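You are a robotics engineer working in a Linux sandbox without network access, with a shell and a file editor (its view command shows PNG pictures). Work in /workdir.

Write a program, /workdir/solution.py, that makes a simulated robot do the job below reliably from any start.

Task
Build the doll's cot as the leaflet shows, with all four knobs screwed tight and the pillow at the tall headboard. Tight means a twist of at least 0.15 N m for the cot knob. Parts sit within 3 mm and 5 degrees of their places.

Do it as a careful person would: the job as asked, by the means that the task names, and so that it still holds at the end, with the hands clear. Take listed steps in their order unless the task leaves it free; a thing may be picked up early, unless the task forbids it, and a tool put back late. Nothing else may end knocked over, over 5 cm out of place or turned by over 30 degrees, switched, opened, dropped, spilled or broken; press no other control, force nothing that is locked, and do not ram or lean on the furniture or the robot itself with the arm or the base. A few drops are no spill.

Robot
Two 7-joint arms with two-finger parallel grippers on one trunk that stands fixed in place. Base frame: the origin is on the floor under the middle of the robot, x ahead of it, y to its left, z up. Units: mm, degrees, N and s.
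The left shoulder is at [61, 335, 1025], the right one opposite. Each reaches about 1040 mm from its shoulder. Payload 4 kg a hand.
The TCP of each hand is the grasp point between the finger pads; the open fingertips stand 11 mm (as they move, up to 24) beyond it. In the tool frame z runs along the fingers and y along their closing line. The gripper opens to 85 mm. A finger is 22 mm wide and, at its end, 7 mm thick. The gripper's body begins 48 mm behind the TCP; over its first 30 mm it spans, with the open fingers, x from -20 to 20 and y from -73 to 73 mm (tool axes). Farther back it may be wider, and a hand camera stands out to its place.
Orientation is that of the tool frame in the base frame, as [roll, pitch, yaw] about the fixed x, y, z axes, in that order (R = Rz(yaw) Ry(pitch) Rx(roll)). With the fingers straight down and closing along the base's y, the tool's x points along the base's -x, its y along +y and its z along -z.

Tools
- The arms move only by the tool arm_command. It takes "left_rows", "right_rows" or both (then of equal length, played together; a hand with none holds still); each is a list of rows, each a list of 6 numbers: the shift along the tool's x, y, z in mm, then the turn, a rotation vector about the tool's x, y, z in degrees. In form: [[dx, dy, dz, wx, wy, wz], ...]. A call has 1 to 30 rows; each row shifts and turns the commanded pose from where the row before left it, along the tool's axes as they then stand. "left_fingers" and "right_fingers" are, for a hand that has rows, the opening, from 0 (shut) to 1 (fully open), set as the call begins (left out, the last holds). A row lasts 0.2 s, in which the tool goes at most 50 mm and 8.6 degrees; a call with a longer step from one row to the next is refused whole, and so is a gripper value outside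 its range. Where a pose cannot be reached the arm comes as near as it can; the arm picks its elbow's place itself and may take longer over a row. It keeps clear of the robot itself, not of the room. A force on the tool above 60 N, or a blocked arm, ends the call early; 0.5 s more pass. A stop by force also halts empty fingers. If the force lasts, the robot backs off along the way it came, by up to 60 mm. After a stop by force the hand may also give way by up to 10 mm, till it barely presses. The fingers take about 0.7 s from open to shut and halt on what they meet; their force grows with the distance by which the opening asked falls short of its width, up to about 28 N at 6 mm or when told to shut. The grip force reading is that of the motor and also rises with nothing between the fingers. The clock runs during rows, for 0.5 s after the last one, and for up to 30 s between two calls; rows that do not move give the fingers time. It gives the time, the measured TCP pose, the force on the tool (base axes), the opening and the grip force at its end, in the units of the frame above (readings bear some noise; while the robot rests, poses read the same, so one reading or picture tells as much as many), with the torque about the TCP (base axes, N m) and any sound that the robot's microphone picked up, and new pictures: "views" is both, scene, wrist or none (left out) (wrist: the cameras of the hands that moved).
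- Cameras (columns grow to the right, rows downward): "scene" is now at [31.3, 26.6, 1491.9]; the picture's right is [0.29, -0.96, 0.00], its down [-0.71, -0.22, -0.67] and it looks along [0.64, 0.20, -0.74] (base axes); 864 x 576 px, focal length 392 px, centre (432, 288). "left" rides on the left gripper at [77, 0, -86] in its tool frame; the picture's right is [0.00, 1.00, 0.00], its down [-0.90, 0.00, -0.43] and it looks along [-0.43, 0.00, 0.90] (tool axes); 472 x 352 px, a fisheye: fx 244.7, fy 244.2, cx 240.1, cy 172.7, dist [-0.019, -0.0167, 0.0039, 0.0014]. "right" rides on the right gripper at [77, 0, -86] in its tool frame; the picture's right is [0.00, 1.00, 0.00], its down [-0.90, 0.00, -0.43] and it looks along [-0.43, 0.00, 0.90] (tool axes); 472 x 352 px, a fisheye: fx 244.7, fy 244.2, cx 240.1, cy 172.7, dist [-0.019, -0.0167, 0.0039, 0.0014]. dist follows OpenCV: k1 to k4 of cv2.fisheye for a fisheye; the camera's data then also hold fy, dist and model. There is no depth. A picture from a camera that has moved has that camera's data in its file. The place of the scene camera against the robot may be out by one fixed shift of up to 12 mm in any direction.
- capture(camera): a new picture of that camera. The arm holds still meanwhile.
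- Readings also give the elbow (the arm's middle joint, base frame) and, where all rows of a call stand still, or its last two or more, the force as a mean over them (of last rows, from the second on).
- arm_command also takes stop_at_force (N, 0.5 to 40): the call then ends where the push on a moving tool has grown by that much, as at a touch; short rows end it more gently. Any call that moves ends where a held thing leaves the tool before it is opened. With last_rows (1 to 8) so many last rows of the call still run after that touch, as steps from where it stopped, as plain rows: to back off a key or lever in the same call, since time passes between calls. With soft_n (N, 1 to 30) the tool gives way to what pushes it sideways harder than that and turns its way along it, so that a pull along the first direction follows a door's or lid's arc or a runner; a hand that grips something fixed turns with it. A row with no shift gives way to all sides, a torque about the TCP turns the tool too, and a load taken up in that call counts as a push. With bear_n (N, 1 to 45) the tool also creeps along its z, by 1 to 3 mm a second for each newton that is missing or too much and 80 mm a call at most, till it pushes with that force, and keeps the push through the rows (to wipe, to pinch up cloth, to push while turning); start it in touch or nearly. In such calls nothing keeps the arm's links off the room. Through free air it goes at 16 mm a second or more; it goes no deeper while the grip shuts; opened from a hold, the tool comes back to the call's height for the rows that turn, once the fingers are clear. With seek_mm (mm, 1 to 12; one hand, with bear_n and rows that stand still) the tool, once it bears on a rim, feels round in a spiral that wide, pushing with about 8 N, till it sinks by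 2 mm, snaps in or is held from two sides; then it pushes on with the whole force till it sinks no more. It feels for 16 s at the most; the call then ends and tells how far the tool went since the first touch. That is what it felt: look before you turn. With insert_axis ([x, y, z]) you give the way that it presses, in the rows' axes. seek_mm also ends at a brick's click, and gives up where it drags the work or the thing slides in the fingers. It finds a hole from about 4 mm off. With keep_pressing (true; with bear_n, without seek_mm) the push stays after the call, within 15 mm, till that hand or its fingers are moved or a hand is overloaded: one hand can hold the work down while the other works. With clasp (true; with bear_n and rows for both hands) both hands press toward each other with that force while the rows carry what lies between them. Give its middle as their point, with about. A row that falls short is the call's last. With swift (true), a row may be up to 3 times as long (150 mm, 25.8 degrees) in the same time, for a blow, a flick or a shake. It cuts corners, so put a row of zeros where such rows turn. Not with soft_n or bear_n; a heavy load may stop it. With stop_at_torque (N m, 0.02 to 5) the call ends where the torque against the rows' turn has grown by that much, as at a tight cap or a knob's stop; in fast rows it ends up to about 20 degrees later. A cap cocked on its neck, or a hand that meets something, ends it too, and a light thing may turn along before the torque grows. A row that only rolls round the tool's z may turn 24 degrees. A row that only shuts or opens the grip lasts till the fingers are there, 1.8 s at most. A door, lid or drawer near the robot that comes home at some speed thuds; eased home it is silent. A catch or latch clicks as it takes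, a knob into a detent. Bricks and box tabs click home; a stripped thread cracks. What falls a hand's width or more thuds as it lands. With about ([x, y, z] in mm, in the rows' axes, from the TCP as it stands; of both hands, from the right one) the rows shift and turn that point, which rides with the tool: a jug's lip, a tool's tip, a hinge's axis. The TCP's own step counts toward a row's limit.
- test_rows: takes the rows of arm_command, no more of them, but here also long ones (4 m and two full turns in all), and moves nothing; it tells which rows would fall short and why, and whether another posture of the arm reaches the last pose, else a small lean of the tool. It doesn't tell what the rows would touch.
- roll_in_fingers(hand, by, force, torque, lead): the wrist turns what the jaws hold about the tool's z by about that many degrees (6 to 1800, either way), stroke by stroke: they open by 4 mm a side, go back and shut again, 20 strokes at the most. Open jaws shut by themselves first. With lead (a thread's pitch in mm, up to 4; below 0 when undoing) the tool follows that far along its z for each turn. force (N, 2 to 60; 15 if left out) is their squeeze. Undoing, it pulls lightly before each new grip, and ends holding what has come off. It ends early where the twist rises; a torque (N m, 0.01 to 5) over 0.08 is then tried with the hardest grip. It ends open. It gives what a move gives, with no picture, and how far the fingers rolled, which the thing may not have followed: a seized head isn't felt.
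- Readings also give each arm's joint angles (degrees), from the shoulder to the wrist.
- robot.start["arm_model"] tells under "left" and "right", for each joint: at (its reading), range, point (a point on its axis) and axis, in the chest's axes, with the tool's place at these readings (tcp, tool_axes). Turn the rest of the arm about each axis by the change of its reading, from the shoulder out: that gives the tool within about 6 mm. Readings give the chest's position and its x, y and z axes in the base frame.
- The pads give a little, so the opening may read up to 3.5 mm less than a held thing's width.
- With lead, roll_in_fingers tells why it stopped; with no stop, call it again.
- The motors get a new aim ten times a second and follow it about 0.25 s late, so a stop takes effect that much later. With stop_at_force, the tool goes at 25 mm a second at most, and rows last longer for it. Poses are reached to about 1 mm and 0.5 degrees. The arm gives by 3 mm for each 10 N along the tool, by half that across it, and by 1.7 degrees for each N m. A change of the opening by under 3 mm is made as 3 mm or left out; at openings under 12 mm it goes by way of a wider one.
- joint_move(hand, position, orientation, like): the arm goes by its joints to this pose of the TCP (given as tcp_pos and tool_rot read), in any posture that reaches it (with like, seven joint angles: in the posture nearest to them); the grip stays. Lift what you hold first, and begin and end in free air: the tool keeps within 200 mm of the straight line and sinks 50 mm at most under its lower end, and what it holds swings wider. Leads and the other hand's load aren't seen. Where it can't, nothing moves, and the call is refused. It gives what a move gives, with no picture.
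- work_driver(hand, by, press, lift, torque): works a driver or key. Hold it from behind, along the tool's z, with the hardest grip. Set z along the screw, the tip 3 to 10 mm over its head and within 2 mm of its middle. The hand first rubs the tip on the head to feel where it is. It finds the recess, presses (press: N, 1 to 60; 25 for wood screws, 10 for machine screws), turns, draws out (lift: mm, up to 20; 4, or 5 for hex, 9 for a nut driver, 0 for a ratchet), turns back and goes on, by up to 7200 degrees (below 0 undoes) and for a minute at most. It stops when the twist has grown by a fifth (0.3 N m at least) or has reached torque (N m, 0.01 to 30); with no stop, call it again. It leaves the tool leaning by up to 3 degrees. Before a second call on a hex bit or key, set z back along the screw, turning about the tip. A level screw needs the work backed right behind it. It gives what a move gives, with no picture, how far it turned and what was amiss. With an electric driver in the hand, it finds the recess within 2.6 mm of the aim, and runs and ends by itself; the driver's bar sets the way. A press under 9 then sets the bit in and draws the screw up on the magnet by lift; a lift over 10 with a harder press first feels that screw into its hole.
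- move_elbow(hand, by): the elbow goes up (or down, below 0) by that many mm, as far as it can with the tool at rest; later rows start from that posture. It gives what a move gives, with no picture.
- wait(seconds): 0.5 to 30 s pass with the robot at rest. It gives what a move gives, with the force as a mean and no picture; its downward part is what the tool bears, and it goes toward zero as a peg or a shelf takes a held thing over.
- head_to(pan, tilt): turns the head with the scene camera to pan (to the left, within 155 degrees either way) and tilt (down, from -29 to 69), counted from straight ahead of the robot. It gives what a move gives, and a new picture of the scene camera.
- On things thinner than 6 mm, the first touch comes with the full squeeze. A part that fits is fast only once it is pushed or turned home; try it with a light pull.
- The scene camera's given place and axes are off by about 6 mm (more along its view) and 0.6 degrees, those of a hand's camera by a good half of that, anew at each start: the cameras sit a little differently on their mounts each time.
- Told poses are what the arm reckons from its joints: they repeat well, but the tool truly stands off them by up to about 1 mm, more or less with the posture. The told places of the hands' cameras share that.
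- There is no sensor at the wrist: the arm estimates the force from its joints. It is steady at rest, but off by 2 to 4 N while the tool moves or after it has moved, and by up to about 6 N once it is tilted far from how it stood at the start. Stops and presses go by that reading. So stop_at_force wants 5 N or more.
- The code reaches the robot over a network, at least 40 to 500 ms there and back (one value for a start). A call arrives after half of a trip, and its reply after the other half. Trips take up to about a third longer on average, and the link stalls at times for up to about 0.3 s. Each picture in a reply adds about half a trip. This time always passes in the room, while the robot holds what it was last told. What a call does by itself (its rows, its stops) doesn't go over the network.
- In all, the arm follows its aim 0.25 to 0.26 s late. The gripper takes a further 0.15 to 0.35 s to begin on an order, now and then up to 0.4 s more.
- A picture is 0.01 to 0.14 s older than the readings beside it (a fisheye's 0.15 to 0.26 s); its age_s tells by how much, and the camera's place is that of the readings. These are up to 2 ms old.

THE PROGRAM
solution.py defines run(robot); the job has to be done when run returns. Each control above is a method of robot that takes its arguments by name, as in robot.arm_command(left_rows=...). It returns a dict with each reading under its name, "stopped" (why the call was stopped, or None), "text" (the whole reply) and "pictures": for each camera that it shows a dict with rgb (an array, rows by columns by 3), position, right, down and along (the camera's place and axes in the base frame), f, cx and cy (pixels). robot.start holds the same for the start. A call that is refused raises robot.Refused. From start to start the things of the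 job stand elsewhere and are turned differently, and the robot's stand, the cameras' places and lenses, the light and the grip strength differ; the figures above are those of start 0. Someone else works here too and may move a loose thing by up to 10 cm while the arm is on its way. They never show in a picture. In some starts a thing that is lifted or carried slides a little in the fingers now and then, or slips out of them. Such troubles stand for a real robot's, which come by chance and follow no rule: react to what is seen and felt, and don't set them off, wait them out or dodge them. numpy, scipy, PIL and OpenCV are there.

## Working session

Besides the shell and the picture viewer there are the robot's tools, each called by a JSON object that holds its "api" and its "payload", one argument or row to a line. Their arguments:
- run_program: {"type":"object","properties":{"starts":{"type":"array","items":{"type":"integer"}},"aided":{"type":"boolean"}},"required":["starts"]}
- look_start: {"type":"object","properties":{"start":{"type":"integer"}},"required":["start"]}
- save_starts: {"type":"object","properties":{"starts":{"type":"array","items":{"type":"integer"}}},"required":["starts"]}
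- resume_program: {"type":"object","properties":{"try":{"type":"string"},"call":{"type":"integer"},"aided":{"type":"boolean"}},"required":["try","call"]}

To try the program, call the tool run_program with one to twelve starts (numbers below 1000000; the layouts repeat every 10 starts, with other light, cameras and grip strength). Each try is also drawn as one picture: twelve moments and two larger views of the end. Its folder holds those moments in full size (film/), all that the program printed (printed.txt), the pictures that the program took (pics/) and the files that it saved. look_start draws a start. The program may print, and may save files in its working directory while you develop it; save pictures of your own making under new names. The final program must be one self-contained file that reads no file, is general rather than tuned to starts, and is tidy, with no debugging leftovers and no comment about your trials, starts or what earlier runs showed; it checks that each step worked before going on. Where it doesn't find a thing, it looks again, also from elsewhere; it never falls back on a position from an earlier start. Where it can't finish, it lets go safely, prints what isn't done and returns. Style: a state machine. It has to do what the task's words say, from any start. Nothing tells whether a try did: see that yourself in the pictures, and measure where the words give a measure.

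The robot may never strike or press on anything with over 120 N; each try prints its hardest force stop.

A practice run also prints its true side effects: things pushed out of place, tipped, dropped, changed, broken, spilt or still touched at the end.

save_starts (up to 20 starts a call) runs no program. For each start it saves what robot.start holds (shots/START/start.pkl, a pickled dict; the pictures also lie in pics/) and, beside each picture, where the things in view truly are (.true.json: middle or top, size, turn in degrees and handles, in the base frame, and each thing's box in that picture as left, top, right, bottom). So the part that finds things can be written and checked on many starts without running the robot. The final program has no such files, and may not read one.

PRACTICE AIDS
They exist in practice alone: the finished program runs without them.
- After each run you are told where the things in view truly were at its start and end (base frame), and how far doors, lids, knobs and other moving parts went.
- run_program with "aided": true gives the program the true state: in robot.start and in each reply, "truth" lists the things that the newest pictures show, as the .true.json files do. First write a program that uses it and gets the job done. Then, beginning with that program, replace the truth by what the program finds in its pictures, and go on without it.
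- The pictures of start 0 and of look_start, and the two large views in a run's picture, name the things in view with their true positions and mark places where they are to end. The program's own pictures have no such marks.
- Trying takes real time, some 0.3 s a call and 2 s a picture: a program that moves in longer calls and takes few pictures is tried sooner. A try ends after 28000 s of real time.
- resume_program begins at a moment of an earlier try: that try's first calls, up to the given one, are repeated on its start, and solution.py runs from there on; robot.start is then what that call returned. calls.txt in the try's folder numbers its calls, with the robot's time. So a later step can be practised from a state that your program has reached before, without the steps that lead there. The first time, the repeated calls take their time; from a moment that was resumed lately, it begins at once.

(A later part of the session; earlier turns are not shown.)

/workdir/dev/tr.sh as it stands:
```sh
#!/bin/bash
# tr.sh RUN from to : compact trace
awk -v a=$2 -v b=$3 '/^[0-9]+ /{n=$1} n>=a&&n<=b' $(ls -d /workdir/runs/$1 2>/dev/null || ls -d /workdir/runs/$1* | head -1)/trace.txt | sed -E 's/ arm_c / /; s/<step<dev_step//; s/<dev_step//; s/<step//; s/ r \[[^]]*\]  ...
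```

```bash
cd /workdir; sed -n 281,560p src/50_states.py; cat dev/ed.py dev/m.py dev/e7.py dev/e8.py
```

```text
        self.in_hand(arm, view, free)
        if watcher:
            watcher.move(self.raised(watcher, self.cot @ shift(60) @ WATCH))
        elif not self.check_cot(arm, view):
            raise Trouble("the cot has moved")
        goal = self.cot @ shift(*SEARCH[self.misses % len(SEARCH)]) @ seat @ inv(arm.held)
        arm.move(shift(z=goal[2, 3] + clear - arm.pose[2, 3]) @ arm.pose, shift(z=clear) @ goal)
        arm.settle(shift(z=clear) @ goal)
        if not -3 < self.lower(arm, goal) < slack:
            self.misses += 1
            if arm.feel(at(goal) + (clear + 10) * UP - at(arm.pose), 6):
                arm.shake(-clear / 2)
            raise Trouble(f"the {name} does not go into its place")
        self.misses = 0

    def lower(self, arm, goal):
        """Lowers the load toward goal; tells how far over it the load has stopped.

        A rail that rests on a stud is shaken. One that rests on a spindle would drag it along, so it hops instead.
        """
        for hop in HOPS:
            arm.feel((goal[2, 3] - 8 - arm.pose[2, 3]) * UP, 8 + 3 * (self.misses // 2 % 3), 1.5)
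            high = arm.pose[2, 3] - goal[2, 3]
            self.note('high', (at(arm.pose) - at(goal)).round(1), arm.read('force'))
            if high < 1.5 or arm.load is not RAIL:
                break
            if high > PIN + 1.5:
                arm.shake(2)
            else:
                arm.move(shift(*hop, high + 4) @ goal)
        return high

    def set_board(self):
        board, arm = self.board, self.taker
        watcher = self.left if board is HEADBOARD else None
        self.plug(arm, board.seat, shift(0, -8, DOWEL) @ board.seat, DOWEL + 3, 2.5, (0, 2, 4, 5) if watcher else (0,), watcher)
        arm.let_go(30)
        self.boards.append(board)
        self.unpressed = board
        arm.move(arm.pose @ shift(z=-60))

    def press_board(self):
        board = self.unpressed
        arm, s = self.left if board is FOOTBOARD else self.right, board.end
        lean = next((a for a in range(0, 40, 5) if arm.reaches(self.cot @ board.seat @ aimed(
            (0, board.top + 40, 0), (s * sin(a), -cos(a), 0), (0, 0, 1)), 690)), 35)
        way = np.array([s * sin(lean), -cos(lean), 0])
        tips = [board.seat @ aimed([0, board.top + 7 * sin(lean), 0] - TIP * way, way, (0, 0, side)) for side in (1, -1)]
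        goal = min(tips, key=lambda T: abs(arm.joints(self.cot @ T)[6]))
        self.home(self.other(arm))
        self.hover(arm, shift(z=25) @ goal, fingers=0)
        goal = self.cot @ goal
        arm.move(shift(z=14) @ goal)
        arm.feel(-25 * UP, 8, 3.0)
        for force in (22, 38):
            arm.feel(-40 * UP, force, 2.5)
            high = arm.pose[2, 3] - goal[2, 3]
            self.note('press', force, at(arm.pose) - at(goal), arm.read('force'))
            if high < 1.5:
                break
        arm.move(shift(z=40) @ goal)
        if not -4 < high < 1.5:
            raise Trouble(f"the {board.name} is not home")
        self.unpressed = None

    def bring_near(self):
        """Slides the base to the site by its footboard."""
        arm, grasp = self.left, FOOTBOARD.seat @ crown_grasp(FOOTBOARD, 32)
        self.home(self.right)
        self.hover(arm, grasp @ shift(z=-65), fingers=30)
        arm.move(self.cot @ grasp @ shift(z=-60))
        if arm.feel(at(self.cot @ grasp) - at(arm.pose), 9):
            raise Trouble("the hand met the footboard")
        arm.grip(0)
        if not arm.holds(8):
            raise Trouble("the footboard is not between the fingers")
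        path = [arm.pose] + [B @ inv(self.cot) @ arm.pose for B in self.drag_path()]
        arm.rows([untwist(inv(a) @ b) for a, b in zip(path, path[1:])])
        self.cot, self.unpressed = self.site(), FOOTBOARD
        arm.grip(30)
        arm.move(arm.pose @ shift(z=-70))
        self.find_cot(arm)

    # ------------------------------------------------------------ step 3: the spindles

    def fetch_spindle(self):
        arm = self.left
        self.home(self.right)
        if not self.racked:
            raise Trouble("a spindle is missing")
        grasp = down((0, 0, 82), 0 if self.rack[1, 0] > 0 else 180)
        hole = self.racked[0]
        self.travel(arm, self.rack @ shift(*hole) @ shift(z=45) @ grasp, fingers=26)
        T, support = fit([arm.view()], RACK, self.rack, around=self.scene(but=self.rack))
        if support < 0.4 or apart(T, self.rack) > 9:
            self.rack = self.find(arm, RACK, self.rack)
            raise Trouble("the rack is not where it was seen")
        self.rack = T
        goal = self.rack @ shift(*hole) @ grasp
        arm.settle(shift(z=40) @ goal, 0.6)
        if arm.feel(at(goal) - at(arm.pose), 9):
            raise Trouble("the fingers met a spindle")
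        arm.settle(goal, 0.6)
        arm.grip(0)
        self.racked.pop(0)
        if not arm.holds(11.7):
            raise Trouble("no spindle is between the fingers")
        arm.hold(SPINDLE, inv(grasp) @ turn(z=yaw_of(grasp)))
        self.lift(arm)

    def set_spindle(self):
        arm = self.left
        hole = next((x, y) for y in (-ROW_Y, ROW_Y) for x in SPINDLE_X if (x, y) not in self.spindles)
        self.plug(arm, shift(*hole), shift(*hole) @ shift(-14, 0, PIN), PIN + 3, 3, (0, 1))
        arm.let_go(26)
        self.spindles.append(hole)
        arm.move(shift(z=50) @ arm.pose)

    # ------------------------------------------------------------ step 4: the rails

    def fetch_rail(self):
        self.fetch(RAIL, 0, top_grasps(-5, (0, 180)))

    def set_rail(self):
        arm = self.left
        row = next(y for y in (-ROW_Y, ROW_Y) if y not in self.rails)
        seat = flat(0, row, RAIL_TOP - RAIL.height, yaw_of(arm.held))
        self.plug(arm, seat, shift(7, 0, STUD_TOP - POST_TOP) @ seat, STUD_TOP - POST_TOP + 3, 1.5, (0, 1, 5))
        arm.let_go(32)
        self.rails.append(row)
        arm.move(shift(z=50) @ arm.pose)

    # ------------------------------------------------------------ step 5: the knobs

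    def fetch(self, part, index, grasps):
        """Takes the part with the left hand, or first brings it to where that hand has reach and room."""
        if self.best_grasp(self.left, part, self.loose[part][index], grasps, 3) is None:
            self.ferry(part, index)
        else:
            self.take(self.left, part, index, grasps)

    def fetch_knob(self):
        self.fetch(KNOB, np.argmin([self.left.stretch(down(at(T))) for T in self.loose[KNOB]]), top_grasps(-11, range(0, 360, 15)))

    def set_knob(self):
        arm = self.left
        x, y = next((x, y) for x in (POST_X, -POST_X) for y in (ROW_Y, -ROW_Y) if (x, y) not in self.knobs)
        arm.held = shift(*at(arm.held)) @ turn(x=180)
        seat = flat(x, y, RAIL_TOP + BALL_UP + THREAD, -90)
        self.plug(arm, seat, shift(-28 * np.sign(x), 0, -THREAD) @ seat, 6, 1.2, (0,))
        arm.roll(STROKE / 2, push=1.0)
        arm.let_go(35)
        self.stud = x, y
        for stroke in range(int((THREAD / PITCH - 1) * 360 / STROKE)):
            if stroke % 6 == 0:
                self.link.call("move_elbow", hand=arm.side, by=200)
                arm.move(self.cot @ self.astride(self.stud) @ turn(z=STROKE))
            arm.roll(-STROKE, fingers=35)
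            arm.roll(STROKE, fingers=0)
            if not arm.holds(24):
                self.loose[KNOB].insert(0, flat(*at(arm.pose)[:2], self.level(KNOB)))
                self.stud = None
                raise Trouble("the knob is not on its stud")
        arm.grip(35)

    def astride(self, stud):
        """The hand round the knob on that stud at the beginning of a stroke, in the cot's frame."""
        return shift(*stud, RAIL_TOP + BALL_UP - 6) @ down((0, 0, TIP), STROKE / 2 - 90)

    def screw(self):
        """Turns the knob stroke by stroke till it resists, then on with the hardest grip, till it resists for good."""
        arm = self.left
        self.hover(arm, shift(z=30) @ self.astride(self.stud), fingers=35)
        start = self.cot @ self.astride(self.stud)
        arm.settle(shift(z=30) @ start, 0.6)
        if arm.feel(at(start) - at(arm.pose), 9):
            raise Trouble("the fingers met the knob")
        forced = False
        for stroke in range(int(1.5 * THREAD / PITCH * 360 / STROKE)):
            if stroke % 6 == 0:
                self.link.call("move_elbow", hand=arm.side, by=200)
            arm.move(start)
            reply = self.link.call("roll_in_fingers", hand=arm.side, by=STROKE, force=15, torque=0.2, lead=PITCH)
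            resists = reply["stopped"]
            if resists:
                self.note('roll', stroke, reply["stopped"], reply["fingers rolled"])
            if resists and forced:
                break
            forced = bool(resists)
            if resists:
                arm.move(start)
                arm.grip(0)
                arm.roll(0.7 * STROKE, step=5)
                self.note('hard', arm.read('torque')[2], arm.read('grasp_force'))
                arm.grip(35)
        else:
            raise Trouble("the knob does not get tight")
        top = shift(z=6 + BALL) @ start
        arm.move(shift(z=14) @ top)
        arm.grip(0)
        arm.feel(-22 * UP, 6, 2.0)
        high = arm.pose[2, 3] - top[2, 3]
        self.note('knob high', round(high, 1))
        arm.move(shift(z=25) @ top)
        if abs(high) > 2.5:
            raise Trouble("the knob is not down on the rail")
        self.knobs.append(self.stud)
        self.stud = None

    # ------------------------------------------------------------ step 6: the pillow

    def in_cot(self, pose):
        return (np.abs(place(inv(self.cot), at(pose))[:2]) < [POST_X, ROW_Y]).all()

    def fetch_pillow(self):
        self.fetch(PILLOW, 0, top_grasps(-7, (0, 180), (7,)))

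    def lay_pillow(self):
        """Lays the pillow on the mattress, as near to the headboard as the hand has room."""
        arm = self.left
        seat = flat(-28, 0, MATTRESS_TOP + PILLOW.height, yaw_of(arm.held) - 90)
        self.hover(arm, shift(z=125) @ seat @ inv(arm.held))
        goal = self.cot @ seat @ inv(arm.held)
        arm.move(shift(z=100) @ goal)
        arm.settle(shift(z=100) @ goal, 0.7)
        arm.feel(-80 * UP, 9)
        arm.settle(shift(z=20) @ goal, 0.5)
        arm.feel(-20.5 * UP, 7, 3.0)
        self.note('pillow', at(arm.pose) - at(goal), arm.opening, arm.read('grasp_force'))
        arm.let_go(56)
        self.loose[PILLOW].append(self.cot @ seat)
        arm.move(shift(z=60) @ arm.pose, shift(z=125) @ arm.pose)

    def nudge(self):
        """Pushes the pillow along the mattress with the back of a finger, in stages, and steers it by that finger."""
        arm, hand = self.left, down((0, 0, MATTRESS_TOP + 2 + TIP), -90)
        heel, pushed = HEEL, None
        for _ in range(8):
            view = self.hover(arm, shift(0, 12, 135) @ hand, fingers=48)
            guess = self.loose[PILLOW][0]
            T, support = fit([view], PILLOW, guess, around=self.scene(but=guess), reaches=(14, 8, 5, 3, 2, 2))
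            if support < 0.5:
                raise Trouble("the pillow is not seen on the mattress")
            self.loose[PILLOW][0] = T
            x, y, _ = place(inv(self.cot), at(T))
            askew = wrap(yaw_of(inv(self.cot) @ T) - 90, 180)
            self.note('pillow at', round(x, 1), round(y, 1), round(askew, 1), round(support, 2), pushed and round(pushed - x, 1))
            heel, left = heel if pushed is None else pushed - x, x - PILLOW_X
            if left < 1.2:
                if np.hypot(left, y) > 3 or abs(askew) > 5:
                    raise Trouble("the pillow is off its place")
                self.laid = True
                return
            length = left if left < 10 else min(left - 6, 25)
            line = self.cot @ flat(x, y, 0, 0 if left < 10 else np.clip(heading((left - 6, y)), -5, 5))
            start = line @ shift(heel + 5) @ hand
            arm.move(shift(z=100) @ start)
            if arm.feel(at(start) - at(arm.pose), 9):
                raise Trouble("the fingers met something in the cot")
            arm.settle(start, 0.6)
            arm.feel(at(line @ shift(heel - length) @ hand) - at(arm.pose), 9, 3.0)
            pushed = place(inv(self.cot), at(arm.pose))[0]
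            self.loose[PILLOW][0] = line @ shift(-length) @ inv(line) @ T
            back = line @ shift(6) @ inv(line) @ arm.pose
            arm.move(back, shift(z=135) @ back)
        raise Trouble("the pillow does not get to the headboard")
def sub(f,a,b):
    f='/workdir/src/'+{'g':'00_geometry','p':'10_parts','v':'20_vision','a':'30_arm','j':'40_job','s':'50_states'}[f]+'.py'
    s=open(f).read(); assert s.count(a)==1,(f,s.count(a),a); open(f,'w').write(s.replace(a,b))
def between(f,a,b,new):
    f='/workdir/src/'+{'g':'00_geometry','p':'10_parts','v':'20_vision','a':'30_arm','j':'40_job','s':'50_states'}[f]+'.py'
    s=open(f).read(); assert s.count(a)==1,(f,s.count(a),a); i=s.index(a); j=s.index(b,i+1) if b else len(s); open(f,'w').write(s[:i]+new+s[j:])
exec(open('/workdir/dev/v.py').read())
L=load(sys.argv[1]); ns=[]
for a in sys.argv[4:]:
    if '-' in a: lo,hi=map(int,a.split('-')); ns+=[n for n in L if lo<=n<=hi]
    else: ns.append(int(a))
mont([L[n][3]['rgb'][:,:,::-1].copy() for n in ns],int(sys.argv[2]),'/workdir/pics/m.png',float(sys.argv[3]),[f"{n} {'<'.join(L[n][1].split('<')[1:3])}" for n in ns])
HOPS=[(0,0)]+[(2*cos(a),2*sin(a)) for a in (0,180,90,270,45,225,135,315)]
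def seat_it(self, arm, goal, mode):
    log=[]; hops=iter(HOPS)
    if mode=='helix':
        k=np.linspace(0,1,31); r=np.interp(k,(0,0.05,0.6,0.97,1),(0,3,3,1.5,0))
        arm.rows(np.diff([r*cos(1440*k),r*sin(1440*k),np.minimum(30*k,3)+6*k,0*k,0*k,0.15*r*sin(2000*k)]).T)
        log.append(('h',round(arm.pose[2,3]-goal[2,3],1),arm.read('force')[2]))
    for _ in range(12):
        arm.feel((goal[2,3]-8-arm.pose[2,3])*UP,8,1.5)
        high=arm.pose[2,3]-goal[2,3]; log.append(float(round(high,1)))
        if high<1.5: break
        if high>PIN+1: arm.shake()
        else:
            d=next(hops,None)
            if d is None: break
            arm.move(shift(*d,high+4)@goal)
    self.note(mode,*log,(at(arm.pose)-at(goal))[:2].round(1))
def dev_run(job):
    DEV['loud']=1
    resume(job,'036_start46','036_start41','036_start55','035_start31')
    arm=job.left
    row = next(y for y in (-ROW_Y, ROW_Y) if y not in job.rails)
    seat = flat(0, row, RAIL_TOP - RAIL.height, yaw_of(arm.held)); rest=shift(7,0,23)@seat
    for miss in [(0,0),(0,0),(0,1),(-1,0),(1,0),(0,-1)]:
      for mode in ('plain','helix'):
        job.hover(arm, shift(z=20) @ rest @ inv(arm.held))
        goal = job.cot @ rest @ inv(arm.held)
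        arm.settle(shift(z=18) @ goal, 1.0)
        arm.feel(-35 * UP, 7, 2.0)
        arm.held = inv(arm.pose) @ shift(z=goal[2, 3] - arm.pose[2, 3]) @ arm.pose @ arm.held
        view=arm.view(); job.in_hand(arm, view, (0,1,5)); job.check_cot(arm, view)
        print(miss, [(t['name'][4:8],t['tilt']) for t in DEV['truth'] if t.get('tilt')], end=' ')
        goal = job.cot @ shift(*miss) @ seat @ inv(arm.held)
        arm.move(shift(z=goal[2, 3] + 26 - arm.pose[2, 3]) @ arm.pose, shift(z=26) @ goal)
        arm.settle(shift(z=26) @ goal)
        seat_it(job,arm,goal,mode)
        if arm.feel(at(shift(z=38)@goal)-at(arm.pose),6,3.0): print('stuck on the way up',arm.pose[2,3]-goal[2,3]); arm.move(shift(z=38)@goal)
def dev_run(job):
    DEV['loud']=1
    resume(job,'036_start49')
    n=len(job.spindles)
    until(job, lambda: len(job.spindles)>=n+2)
```

```bash
cd /workdir; ls runs | tail -15; dev/tr.sh 040_start48 160 345 230 | grep -v "fit cot" | grep "##\|truth\|fit" | cut -c1-230 | head -120
```

```text
037_start46
038_start46
039_start49
040_start40
040_start45
040_start46
040_start47
040_start48
040_start49
040_start50
040_start51
040_start52
040_start53
040_start54
040_start56
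  ## == hand_over
     truth base(620,266,764)@-89.0/0 head(638,3,911)@-90.0/40 foot(617,388,820)@91.0/0 rail(583,740,747)@-90.0/0 rail(536,741,747)@90.0/0 pill(600,-58,751)@-93.0/0 knob(589,0,754)@-66.0/0 knob(582,54,754)@166.0/0
     fit headboard s=0.88 at [639.14  38.89 868.47] yaw 179.83 d [ 0.    0.25 -0.94  0.02 -0.    0.  ]
  ## headboard in hand [ 0.    0.25 -0.94  0.02 -0.    0.  ] 0.88
  ## == show_board
     truth base(620,266,764)@-89.0/0 head(638,3,910)@-90.0/40 foot(617,388,820)@91.0/0 rail(583,740,747)@-90.0/0 rail(536,741,747)@90.0/0 pill(600,-58,751)@-93.0/0 knob(589,0,754)@-66.0/0 knob(582,54,754)@166.0/0
     fit headboard s=0.77 at [639.59  38.04 867.59] yaw 179.36 d [-0.55 -0.21 -0.   -0.    0.   -0.6 ]
  ## headboard in hand [-0.55 -0.21 -0.   -0.    0.   -0.6 ] 0.77
  ## == set_board
     truth base(620,266,764)@-89.0/0 head(631,144,860)@-89.0/0 foot(617,388,820)@91.0/0 rail(583,740,747)@-90.0/0 rail(536,741,747)@90.0/0 pill(600,-58,751)@-93.0/0 knob(589,0,754)@-66.0/0 knob(582,54,754)@166.0/0
  ## headboard slid 0.7
     truth base(620,266,764)@-89.0/0 head(630,144,841)@-89.0/0 foot(617,388,820)@91.0/0 rail(583,740,747)@-90.0/0 rail(536,741,747)@90.0/0 pill(600,-58,751)@-93.0/0 knob(589,0,754)@-66.0/0 knob(582,54,754)@166.0/0
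     fit headboard s=0.88 at [630.51 142.23 784.42] yaw -179.24 d [ 1.04 -0.   -1.23  0.   -0.41  0.45]
  ## headboard in hand [ 1.04 -0.   -1.23  0.   -0.41  0.45] 0.88
  ## high [-0.6  0.5 11.6] [0.1, -0.1, 1.2]
  ## TROUBLE set_board the headboard does not go into its place
  ## == recover
  ## == show_board
     truth base(620,266,764)@-89.0/0 head(639,-2,908)@-89.0/50 foot(617,388,820)@91.0/0 rail(583,740,747)@-90.0/0 rail(536,741,747)@90.0/0 pill(600,-58,751)@-93.0/0 knob(589,0,754)@-66.0/0 knob(582,54,754)@166.0/0
     fit headboard s=0.75 at [640.81  39.1  870.88] yaw 179.51 d [-0.96  0.47  0.   -0.    0.   -0.43]
  ## headboard in hand [-0.96  0.47  0.   -0.    0.   -0.43] 0.75
  ## == set_board
     truth base(620,266,764)@-89.0/0 head(632,144,860)@-88.0/0 foot(617,388,820)@91.0/0 rail(583,740,747)@-90.0/0 rail(536,741,747)@90.0/0 pill(600,-58,751)@-93.0/0 knob(589,0,754)@-66.0/0 knob(582,54,754)@166.0/0
  ## headboard slid 0.6
     truth base(620,266,764)@-89.0/0 head(631,145,841)@-88.0/0 foot(617,388,820)@91.0/0 rail(583,740,747)@-90.0/0 rail(536,741,747)@90.0/0 pill(600,-58,751)@-93.0/0 knob(589,0,754)@-66.0/0 knob(582,54,754)@166.0/0
     fit headboard s=0.92 at [631.18 143.67 784.12] yaw -178.96 d [ 0.62 -0.   -0.08  0.   -0.12  0.01]
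  ## headboard in hand [ 0.62 -0.   -0.08  0.   -0.12  0.01] 0.92
  ## high [-0.   0.6 11.8] [0.5, -0.2, 0.1]
  ## TROUBLE set_board the headboard does not go into its place
  ## == recover
  ## == show_board
     truth base(620,266,764)@-89.0/0 head(640,-3,906)@-89.0/50 foot(617,388,820)@91.0/0 rail(583,740,747)@-90.0/0 rail(536,741,747)@90.0/0 pill(600,-58,751)@-93.0/0 knob(589,0,754)@-66.0/0 knob(582,54,754)@166.0/0
     fit headboard s=0.78 at [640.68  39.31 869.62] yaw -179.82 d [-0.85  0.19  0.   -0.    0.   -0.24]
  ## headboard in hand [-0.85  0.19  0.   -0.    0.   -0.24] 0.78
  ## == set_board
     truth base(620,266,764)@-89.0/0 head(631,145,860)@-88.0/0 foot(617,388,820)@91.0/0 rail(583,740,747)@-90.0/0 rail(536,741,747)@90.0/0 pill(600,-58,751)@-93.0/0 knob(589,0,754)@-66.0/0 knob(582,54,754)@166.0/0
  ## headboard slid 0.5
     truth base(620,266,764)@-89.0/0 head(631,146,841)@-88.0/0 foot(617,388,820)@91.0/0 rail(583,740,747)@-90.0/0 rail(536,741,747)@90.0/0 pill(600,-58,751)@-93.0/0 knob(589,0,754)@-66.0/0 knob(582,54,754)@166.0/0
     fit headboard s=0.88 at [631.3  144.09 784.11] yaw -178.73 d [ 0.77 -0.   -0.35 -0.    0.1   0.13]
  ## headboard in hand [ 0.77 -0.   -0.35 -0.    0.1   0.13] 0.88
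  ## high [ 0.   0.5 11.6] [-0.2, -0.9, 0.3]
  ## TROUBLE set_board the headboard does not go into its place
  ## == recover
  ## == show_board
     truth base(620,266,764)@-89.0/0 head(640,-2,907)@-90.0/50 foot(617,388,820)@91.0/0 rail(583,740,747)@-90.0/0 rail(536,741,747)@90.0/0 pill(600,-58,751)@-93.0/0 knob(589,0,754)@-66.0/0 knob(582,54,754)@166.0/0
     fit headboard s=0.75 at [640.54  39.53 870.18] yaw 179.95 d [-0.84  0.65  0.   -0.    0.   -0.18]
  ## headboard in hand [-0.84  0.65  0.   -0.    0.   -0.18] 0.75
  ## == set_board
     truth base(620,266,764)@-89.0/0 head(632,145,860)@-89.0/0 foot(617,388,820)@91.0/0 rail(583,740,747)@-90.0/0 rail(536,741,747)@90.0/0 pill(600,-58,751)@-93.0/0 knob(589,0,754)@-66.0/0 knob(582,54,754)@166.0/0
  ## headboard slid 0.6
     truth base(620,266,764)@-89.0/0 head(630,146,841)@-88.0/0 foot(617,388,820)@91.0/0 rail(583,740,747)@-90.0/0 rail(536,741,747)@90.0/0 pill(600,-58,751)@-93.0/0 knob(589,0,754)@-66.0/0 knob(582,54,754)@166.0/0
     fit headboard s=0.86 at [630.45 143.87 784.41] yaw -178.57 d [0.45 0.   0.43 0.   0.02 0.09]
  ## headboard in hand [0.45 0.   0.43 0.   0.02 0.09] 0.86
  ## high [ 4.8 -0.2  7.7] [0.6, 0.9, -0.2]
  ## TROUBLE set_board the headboard does not go into its place
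  ## == recover
  ## == show_board
     truth base(620,265,764)@-89.0/0 head(638,-3,907)@-89.0/50 foot(618,388,820)@91.0/0 rail(583,740,747)@-90.0/0 rail(536,741,747)@90.0/0 pill(600,-58,751)@-93.0/0 knob(589,0,754)@-66.0/0 knob(582,54,754)@166.0/0
     fit headboard s=0.71 at [634.79  38.84 870.48] yaw -177.07 d [ 4.79  0.87  0.   -0.   -0.    3.64]
  ## headboard in hand [ 4.79  0.87  0.   -0.   -0.    3.64] 0.71
  ## == set_board
     truth base(620,265,764)@-89.0/0 head(632,145,860)@-89.0/0 foot(618,388,820)@91.0/0 rail(583,740,747)@-90.0/0 rail(536,741,747)@90.0/0 pill(600,-58,751)@-93.0/0 knob(589,0,754)@-66.0/0 knob(582,54,754)@166.0/0
  ## headboard slid 1.0
     truth base(620,265,764)@-89.0/0 head(629,145,841)@-89.0/0 foot(618,388,820)@91.0/0 rail(583,740,747)@-90.0/0 rail(536,741,747)@90.0/0 pill(600,-58,751)@-93.0/0 knob(589,0,754)@-66.0/0 knob(582,54,754)@166.0/0
     fit headboard s=0.90 at [628.95 143.21 784.22] yaw -178.81 d [ 0.71 -0.   -0.15 -0.    0.16  0.13]
  ## headboard in hand [ 0.71 -0.   -0.15 -0.    0.16  0.13] 0.9
  ## high [ 0.   0.2 10.7] [1.4, -1.0, 0.3]
  ## TROUBLE set_board the headboard does not go into its place
  ## == recover
  ## == show_board
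     truth base(619,265,764)@-89.0/0 head(640,-3,908)@-89.0/50 foot(618,388,820)@91.0/0 rail(583,740,747)@-90.0/0 rail(536,741,747)@90.0/0 pill(600,-58,751)@-93.0/0 knob(589,0,754)@-66.0/0 knob(582,54,754)@166.0/0
     fit headboard s=0.78 at [641.13  38.39 871.05] yaw 179.60 d [-0.72  1.17 -0.   -0.    0.   -0.55]
  ## headboard in hand [-0.72  1.17 -0.   -0.    0.   -0.55] 0.78
  ## == set_board
     truth base(619,265,764)@-89.0/0 head(629,144,861)@-89.0/1 foot(618,388,820)@91.0/0 rail(583,740,747)@-90.0/0 rail(536,741,747)@90.0/0 pill(600,-58,751)@-93.0/0 knob(589,0,754)@-66.0/0 knob(582,54,754)@166.0/0
  ## headboard slid 1.2
     truth base(619,265,764)@-89.0/0 head(630,145,841)@-89.0/0 foot(618,388,820)@91.0/0 rail(583,740,747)@-90.0/0 rail(536,741,747)@90.0/0 pill(600,-58,751)@-93.0/0 knob(589,0,754)@-66.0/0 knob(582,54,754)@166.0/0
     fit headboard s=0.88 at [629.97 143.09 784.41] yaw -179.45 d [ 0.56  0.   -0.19 -0.   -0.14  0.44]
  ## headboard in hand [ 0.56  0.   -0.19 -0.   -0.14  0.44] 0.88
  ## high [ 0.1  0.4 11.7] [-1.4, -0.4, 0.4]
  ## TROUBLE set_board the headboard does not go into its place
  ## == recover
  ## == show_board
     truth base(619,265,764)@-89.0/0 head(640,-2,907)@-89.0/50 foot(618,388,820)@91.0/0 rail(583,740,747)@-90.0/0 rail(536,741,747)@90.0/0 pill(600,-58,751)@-93.0/0 knob(589,0,754)@-66.0/0 knob(582,54,754)@166.0/0
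     fit headboard s=0.80 at [641.8   38.78 871.09] yaw 179.76 d [-1.16  1.49  0.   -0.    0.   -0.16]
  ## headboard in hand [-1.16  1.49  0.   -0.    0.   -0.16] 0.8
  ## == set_board
     truth base(619,265,764)@-89.0/0 head(628,144,860)@-89.0/1 foot(618,388,820)@91.0/0 rail(583,740,747)@-90.0/0 rail(536,741,747)@90.0/0 pill(600,-58,751)@-93.0/0 knob(589,0,754)@-66.0/0 knob(582,54,754)@166.0/0
  ## headboard slid 1.6
     truth base(619,265,764)@-89.0/0 head(628,146,841)@-89.0/1 foot(618,388,820)@91.0/0 rail(583,740,747)@-90.0/0 rail(536,741,747)@90.0/0 pill(600,-58,751)@-93.0/0 knob(589,0,754)@-66.0/0 knob(582,54,754)@166.0/0
     fit headboard s=0.88 at [628.71 143.49 784.43] yaw -179.27 d [ 1.3   0.   -0.07 -0.   -0.04  0.3 ]
  ## headboard in hand [ 1.3   0.   -0.07 -0.   -0.04  0.3 ] 0.88
  ## high [ 0.2  0.2 11.4] [-0.1, 0.0, 1.0]
  ## TROUBLE set_board the headboard does not go into its place
  ## == recover
```

```bash
cd /workdir; dev/tr.sh 040_start48 176 198 260 | sed -E 's/ rail\(583.*//' ; echo; dev/tr.sh 040_start48 345 380 260 | sed -E 's/ rail\(583.*//'
```

```text
176 385.9 l move<show_board  p [639.7, 120.1, 994.9] F [0.3, -1.8, -1.5] op 36.1 0.1 j [-9, 46, -35, 61, -3, 71, 75]  
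177 387.1 l view<show_board {'views': 'wrist'} p [639.4, 119.5, 994.3] F [-0.7, -2.4, -0.8] op 36.1 0.0 j [-9, 46, -35, 61, -3, 71, 76]  
     truth base(620,266,764)@-89.0/0 head(638,3,910)@-90.0/40 foot(617,388,820)@91.0/0
     fit headboard s=0.77 at [639.59  38.04 867.59] yaw 179.36 d [-0.55 -0.21 -0.   -0.    0.   -0.6 ]
  ## headboard in hand [-0.55 -0.21 -0.   -0.    0.   -0.6 ] 0.77
178 391.2 l joint swing<home<show_board  p [439.8, 469.8, 1080.2] F [0.3, -1.3, -1.0] op 36.1 0.1 j [-21, 13, -1, 86, 0, 82, 20]  
179 392.5 r move<show_board  p [634.9, -27.8, 1017.6] F [0.7, -0.5, -1.7] op 8.0 43.4 j [6, 31, -11, 87, -41, 40, 6]  
  ## == set_board
180 396.1 r move<travel<hover<plug<set_board  p [629.3, 143.3, 907.5] F [0.2, 0.3, -1.2] op 8.0 43.9 j [49, 58, 15, 40, -2, 69, -41]  
181 397.2 r view<hover<plug<set_board {'views': 'wrist'} p [629.5, 143.2, 907.4] F [0.1, 0.2, -0.7] op 8.0 43.3 j [49, 58, 15, 40, -2, 69, -41]  
     truth base(620,266,764)@-89.0/0 head(631,144,860)@-89.0/0 foot(617,388,820)@91.0/0
     fit cot s=0.99 at [620.66 265.01 772.11] yaw 91.29 d [ 0.1  -0.16  0.    0.    0.    0.23]
182 398.7 r move<settle<plug<set_board  p [628.6, 142.9, 905.1] F [0.3, 0.5, -1.0] op 8.0 43.7 j [49, 58, 15, 41, -2, 68, -41]  
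183 402.2 r slide<feel<plug<set_board {'stop_at_force': 7} p [628.5, 143.5, 888.1] F [-0.9, -0.2, 1.3] op 8.0 43.6 j [50, 59, 15, 43, -2, 66, -42] stopped in row 13 (right hand): the force on the tool changed by as much as was asked; the commanded pose now lie
  ## headboard slid 0.7
184 403.3 l move<travel<hover<plug<set_board  p [440.1, 469.6, 1080.1] F [0.0, -1.5, -1.2] op 36.1 0.0 j [-21, 13, -1, 85, 0, 82, 20]  
185 406.1 l move<travel<hover<plug<set_board {'fingers': 0.0} p [630.4, 275.1, 856.5] F [0.1, -1.8, 0.7] op 0.0 34.5 j [-5, 46, -7, 75, -9, 59, 3]  
186 407.2 l view<hover<plug<set_board {'views': 'wrist'} p [630.2, 275.1, 856.0] F [0.2, -1.8, -0.1] op 0.0 34.3 j [-5, 46, -7, 75, -8, 59, 3]  
     truth base(620,266,764)@-89.0/0 head(630,144,841)@-89.0/0 foot(617,388,820)@91.0/0
     fit cot s=0.98 at [621.1  265.06 772.11] yaw 91.15 d [ 0.05 -0.44  0.    0.    0.   -0.14]
     fit headboard s=0.88 at [630.51 142.23 784.42] yaw -179.24 d [ 1.04 -0.   -1.23  0.   -0.41  0.45]
  ## headboard in hand [ 1.04 -0.   -1.23  0.   -0.41  0.45] 0.88
187 409.0 l move<plug<set_board  p [629.2, 335.2, 935.5] F [-1.0, -1.4, -0.6] op 0.0 34.4 j [-10, 41, -6, 69, -8, 71, 7]  
188 410.5 r move<plug<set_board  p [620.5, 143.2, 890.6] F [-0.1, 0.2, -0.4] op 8.0 43.9 j [50, 58, 15, 45, -1, 65, -41]  
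189 411.7 r move<settle<plug<set_board  p [621.5, 144.7, 890.5] F [0.2, 0.2, 0.0] op 8.0 43.3 j [50, 58, 15, 44, -1, 65, -41]  
190 413.0 r move<settle<plug<set_board  p [621.6, 144.7, 891.5] F [0.2, 0.1, -0.1] op 8.0 43.5 j [50, 58, 15, 44, -1, 65, -41]  
191 414.3 r move<settle<plug<set_board  p [621.7, 143.7, 891.7] F [-0.2, 0.1, 0.1] op 8.0 43.9 j [50, 58, 16, 44, -1, 65, -42]  
192 415.7 r move<settle<plug<set_board  p [621.7, 144.9, 890.8] F [0.0, 0.1, 0.4] op 8.0 44.0 j [50, 58, 15, 44, -1, 65, -41]  
193 417.0 r move<settle<plug<set_board  p [620.9, 144.2, 891.1] F [0.1, 0.2, 0.0] op 8.0 43.4 j [50, 58, 15, 45, -1, 65, -41]  
194 419.5 r slide<feel<lower<plug<set_board {'stop_at_force': 8} p [620.7, 144.8, 887.7] F [0.1, -0.1, 1.2] op 8.0 43.9 j [51, 58, 16, 46, -1, 64, -42] stopped in row 8 (right hand): the force on the tool changed by as much as was asked; the commanded pose now
  ## high [-0.6  0.5 11.6] [0.1, -0.1, 1.2]
195 421.2 r slide<feel<plug<set_board {'stop_at_force': 6} p [621.8, 143.6, 901.2] F [-0.1, 0.1, -0.6] op 8.0 43.5 j [50, 57, 15, 44, -1, 66, -41]  
  ## TROUBLE set_board the headboard does not go into its place
  ## == recover
196 422.9 l recover  p [629.2, 335.2, 935.5] F [-1.6, -1.0, -0.8] op 0.0 34.6 j [-10, 41, -6, 68, -8, 72, 7]  
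197 424.4 l grip<recover {'fingers': 0.16470588235294117} p [629.2, 335.2, 935.5] F [-1.6, -1.0, -0.8] op 14.1 0.1 j [-10, 41, -6, 68, -8, 72, 7]  
198 425.8 l move<recover  p [628.7, 345.7, 984.2] F [-0.8, -0.8, -0.6] op 14.1 0.1 j [-11, 39, -6, 63, -8, 79, 7]  

345 737.7 l move<recover  p [628.9, 345.9, 984.0] F [-1.5, -2.4, -1.7] op 14.1 0.2 j [-10, 39, -4, 63, -9, 80, 8]  
346 739.4 r recover  p [618.2, 144.5, 901.7] F [-0.1, -0.5, -0.1] op 8.0 44.0 j [51, 55, 12, 50, 6, 60, -46]  
347 741.8 l joint swing<home<recover  p [439.6, 470.0, 1080.5] F [-1.6, -3.3, -0.3] op 14.1 0.1 j [-20, 13, 0, 86, 0, 82, 21]  
  ## == show_board
348 745.9 r move<travel<show_board  p [636.1, -40.2, 939.4] F [-0.9, -0.5, -0.9] op 8.0 44.0 j [-20, 48, -47, 99, -40, 15, 21]  
349 749.3 l move<show_board  p [639.3, 114.5, 990.2] F [-0.9, -2.2, -2.0] op 14.1 0.0 j [-6, 44, -28, 62, -9, 71, 78]  
350 750.4 l view<show_board {'views': 'wrist'} p [639.3, 114.5, 990.3] F [-1.0, -2.2, -1.9] op 14.1 0.0 j [-6, 44, -28, 62, -9, 70, 78]  
     truth base(620,265,764)@-89.0/0 head(639,-3,908)@-90.0/50 foot(618,388,820)@91.0/0
     fit headboard s=0.76 at [639.98  38.65 870.47] yaw 179.46 d [-0.85  0.46  0.   -0.    0.   -0.27]
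  ## headboard in hand [-0.85  0.46  0.   -0.    0.   -0.27] 0.76
351 754.7 l joint swing<home<show_board  p [439.6, 469.8, 1080.1] F [-1.3, -3.0, -0.1] op 14.1 0.0 j [-19, 13, 2, 86, -1, 81, 21]  
352 756.0 r move<show_board  p [635.3, -39.8, 1009.4] F [-1.3, -0.3, -2.4] op 8.0 44.3 j [-18, 38, -42, 94, -39, 25, 12]  
  ## == set_board
353 760.5 r move<travel<hover<plug<set_board  p [627.1, 144.7, 909.0] F [-0.2, 0.4, -0.7] op 8.0 43.8 j [50, 56, 10, 46, 6, 63, -46]  
354 762.3 r view<hover<plug<set_board {'views': 'wrist'} p [627.2, 145.0, 908.0] F [-0.4, 0.5, -0.3] op 8.0 44.1 j [50, 56, 10, 46, 6, 63, -46]  
     truth base(620,265,764)@-89.0/0 head(630,145,860)@-89.0/0 foot(618,388,820)@91.0/0
     fit cot s=0.98 at [619.78 263.98 772.11] yaw 90.83 d [-0.69  0.37  0.    0.    0.    0.15]
355 763.9 r move<settle<plug<set_board  p [625.7, 143.4, 907.1] F [-0.2, 0.2, -0.6] op 8.0 43.8 j [49, 56, 10, 46, 6, 64, -45]  
356 767.5 r slide<feel<plug<set_board {'stop_at_force': 7} p [625.1, 144.0, 888.5] F [-1.0, 0.1, 0.6] op 8.0 43.4 j [50, 56, 11, 48, 6, 60, -46] stopped in row 14 (right hand): the force on the tool changed by as much as was asked; the commanded pose now lies 
  ## headboard slid 0.2
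357 768.6 l move<travel<hover<plug<set_board  p [439.7, 469.8, 1080.1] F [-1.6, -2.5, -0.6] op 14.1 0.1 j [-19, 13, 2, 86, -1, 81, 21]  
358 771.7 l move<travel<hover<plug<set_board {'fingers': 0.0} p [629.7, 274.8, 855.7] F [-1.3, -1.4, -1.4] op 0.0 36.0 j [-4, 46, -4, 75, -10, 59, 5]  
359 772.8 l view<hover<plug<set_board {'views': 'wrist'} p [629.5, 274.9, 855.8] F [-1.3, -1.4, -1.3] op 0.0 35.6 j [-3, 46, -4, 76, -10, 59, 5]  
     truth base(620,265,764)@-89.0/0 head(628,144,841)@-89.0/0 foot(618,388,820)@91.0/0
     fit cot s=0.97 at [620.17 264.95 772.11] yaw 90.69 d [ 0.96 -0.4   0.    0.    0.   -0.14]
     fit headboard s=0.86 at [628.35 142.1  784.13] yaw -179.20 d [ 1.05 -0.    0.58  0.    0.05  0.32]
  ## headboard in hand [ 1.05 -0.    0.58  0.    0.05  0.32] 0.86
360 774.7 l move<plug<set_board  p [629.1, 334.8, 935.6] F [0.2, -1.9, -2.0] op 0.0 35.3 j [-9, 41, -4, 68, -10, 72, 8]  
361 777.0 r move<plug<set_board  p [618.6, 145.0, 891.2] F [-0.7, 0.6, -0.8] op 8.0 43.9 j [50, 56, 10, 49, 6, 60, -46]  
362 779.0 r move<settle<plug<set_board  p [619.2, 142.9, 891.3] F [-1.3, 1.0, -1.3] op 8.0 43.6 j [50, 56, 11, 50, 7, 60, -47]  
363 780.3 r move<settle<plug<set_board  p [618.8, 144.0, 891.7] F [-1.4, 0.9, -1.3] op 8.0 43.8 j [50, 56, 11, 50, 7, 60, -47]  
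364 781.6 r move<settle<plug<set_board  p [617.7, 143.5, 891.9] F [-0.4, 0.4, -1.1] op 8.0 43.4 j [51, 56, 11, 50, 7, 60, -47]  
365 782.9 r move<settle<plug<set_board  p [617.7, 144.4, 891.5] F [-0.1, 0.5, -0.6] op 8.0 44.2 j [50, 56, 11, 50, 7, 60, -47]  
366 784.2 r move<settle<plug<set_board  p [619.0, 144.0, 891.1] F [-0.3, 1.0, -0.6] op 8.0 43.7 j [50, 56, 11, 50, 7, 60, -47]  
367 788.3 r slide<feel<lower<plug<set_board {'stop_at_force': 8} p [618.7, 143.6, 876.7] F [-0.2, -0.8, 0.8] op 8.0 43.8 j [50, 56, 11, 52, 6, 58, -47] stopped in row 16 (right hand): the force on the tool changed by as much as was asked; the commanded pose no
  ## high [ 0.3 -0.3  0.2] [-0.2, -0.8, 0.8]
368 790.0 r grip<let_go<set_board {'fingers': 0.35294117647058826} p [618.6, 143.9, 876.7] F [-0.2, 0.1, 0.5] op 30.0 0.0 j [50, 56, 11, 51, 6, 58, -47]  
369 791.4 r move<set_board  p [597.0, 143.5, 931.9] F [-0.4, 0.2, -0.8] op 30.0 0.0 j [52, 51, 11, 52, 7, 63, -48]  
  ## == press_board
370 792.7 l move<home<press_board  p [629.0, 335.0, 990.4] F [-1.6, -1.3, -1.3] op 0.0 35.0 j [-9, 39, -4, 62, -10, 80, 7]  
371 795.1 l joint swing<home<press_board  p [439.7, 470.1, 1080.2] F [-1.3, -2.3, -0.8] op 0.0 34.8 j [-20, 13, 1, 86, 0, 82, 20]  
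372 796.2 r move<travel<hover<press_board  p [596.8, 143.6, 935.6] F [0.0, 0.3, -0.1] op 30.0 0.0 j [52, 51, 11, 51, 7, 63, -48]  
373 799.7 r move<travel<hover<press_board {'fingers': 0.0} p [613.9, 142.6, 947.1] F [-0.2, -0.1, -0.3] op 0.0 34.6 j [44, 54, -7, 43, 21, 70, 38]  
374 800.7 r view<hover<press_board {'views': 'wrist'} p [613.9, 142.6, 947.1] F [-0.2, 0.0, -0.3] op 0.0 33.7 j [44, 54, -7, 43, 21, 70, 38]  
     truth base(620,265,764)@-89.0/0 head(621,144,828)@-89.0/0 foot(618,388,820)@91.0/0
     fit cot s=0.97 at [619.44 265.35 772.11] yaw 90.89 d [0.41 0.72 0.   0.   0.   0.2 ]
375 802.1 r move<press_board  p [612.8, 144.0, 935.7] F [0.1, 0.5, 0.9] op 0.0 33.8 j [44, 54, -7, 44, 21, 69, 38]  
376 804.9 r slide<feel<press_board {'stop_at_force': 8} p [613.2, 144.5, 920.6] F [-0.3, -0.3, 0.4] op 0.0 33.8 j [44, 55, -6, 46, 22, 67, 37] stopped in row 9 (right hand): the force on the tool changed by as much as was asked; the commanded pose now lies on 
377 807.9 r slide<feel<press_board {'stop_at_force': 22} p [613.7, 147.5, 920.6] F [-1.3, -0.8, 0.8] op 0.0 34.0 j [44, 54, -6, 48, 22, 65, 36] stopped in row 10 (right hand): the force on the tool changed by as much as was asked; the commanded pose now lies o
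  ## press 22 [ 0.39  4.26 -0.99] [-1.3, -0.8, 0.8]
378 809.7 r move<press_board  p [613.0, 142.3, 958.9] F [-0.8, 0.1, -0.1] op 0.0 34.0 j [44, 53, -7, 42, 21, 72, 39]  
  ## == fetch_spindle
379 811.6 r move<home<fetch_spindle  p [612.6, 142.2, 992.0] F [-0.7, 0.1, -0.1] op 0.0 33.8 j [44, 53, -7, 37, 21, 77, 41]  
380 815.0 r joint swing<home<fetch_spindle  p [440.0, -329.9, 1079.1] F [-0.8, 0.9, -0.7] op 0.0 33.8 j [2, 10, 2, 90, 0, 81, 0]  
```

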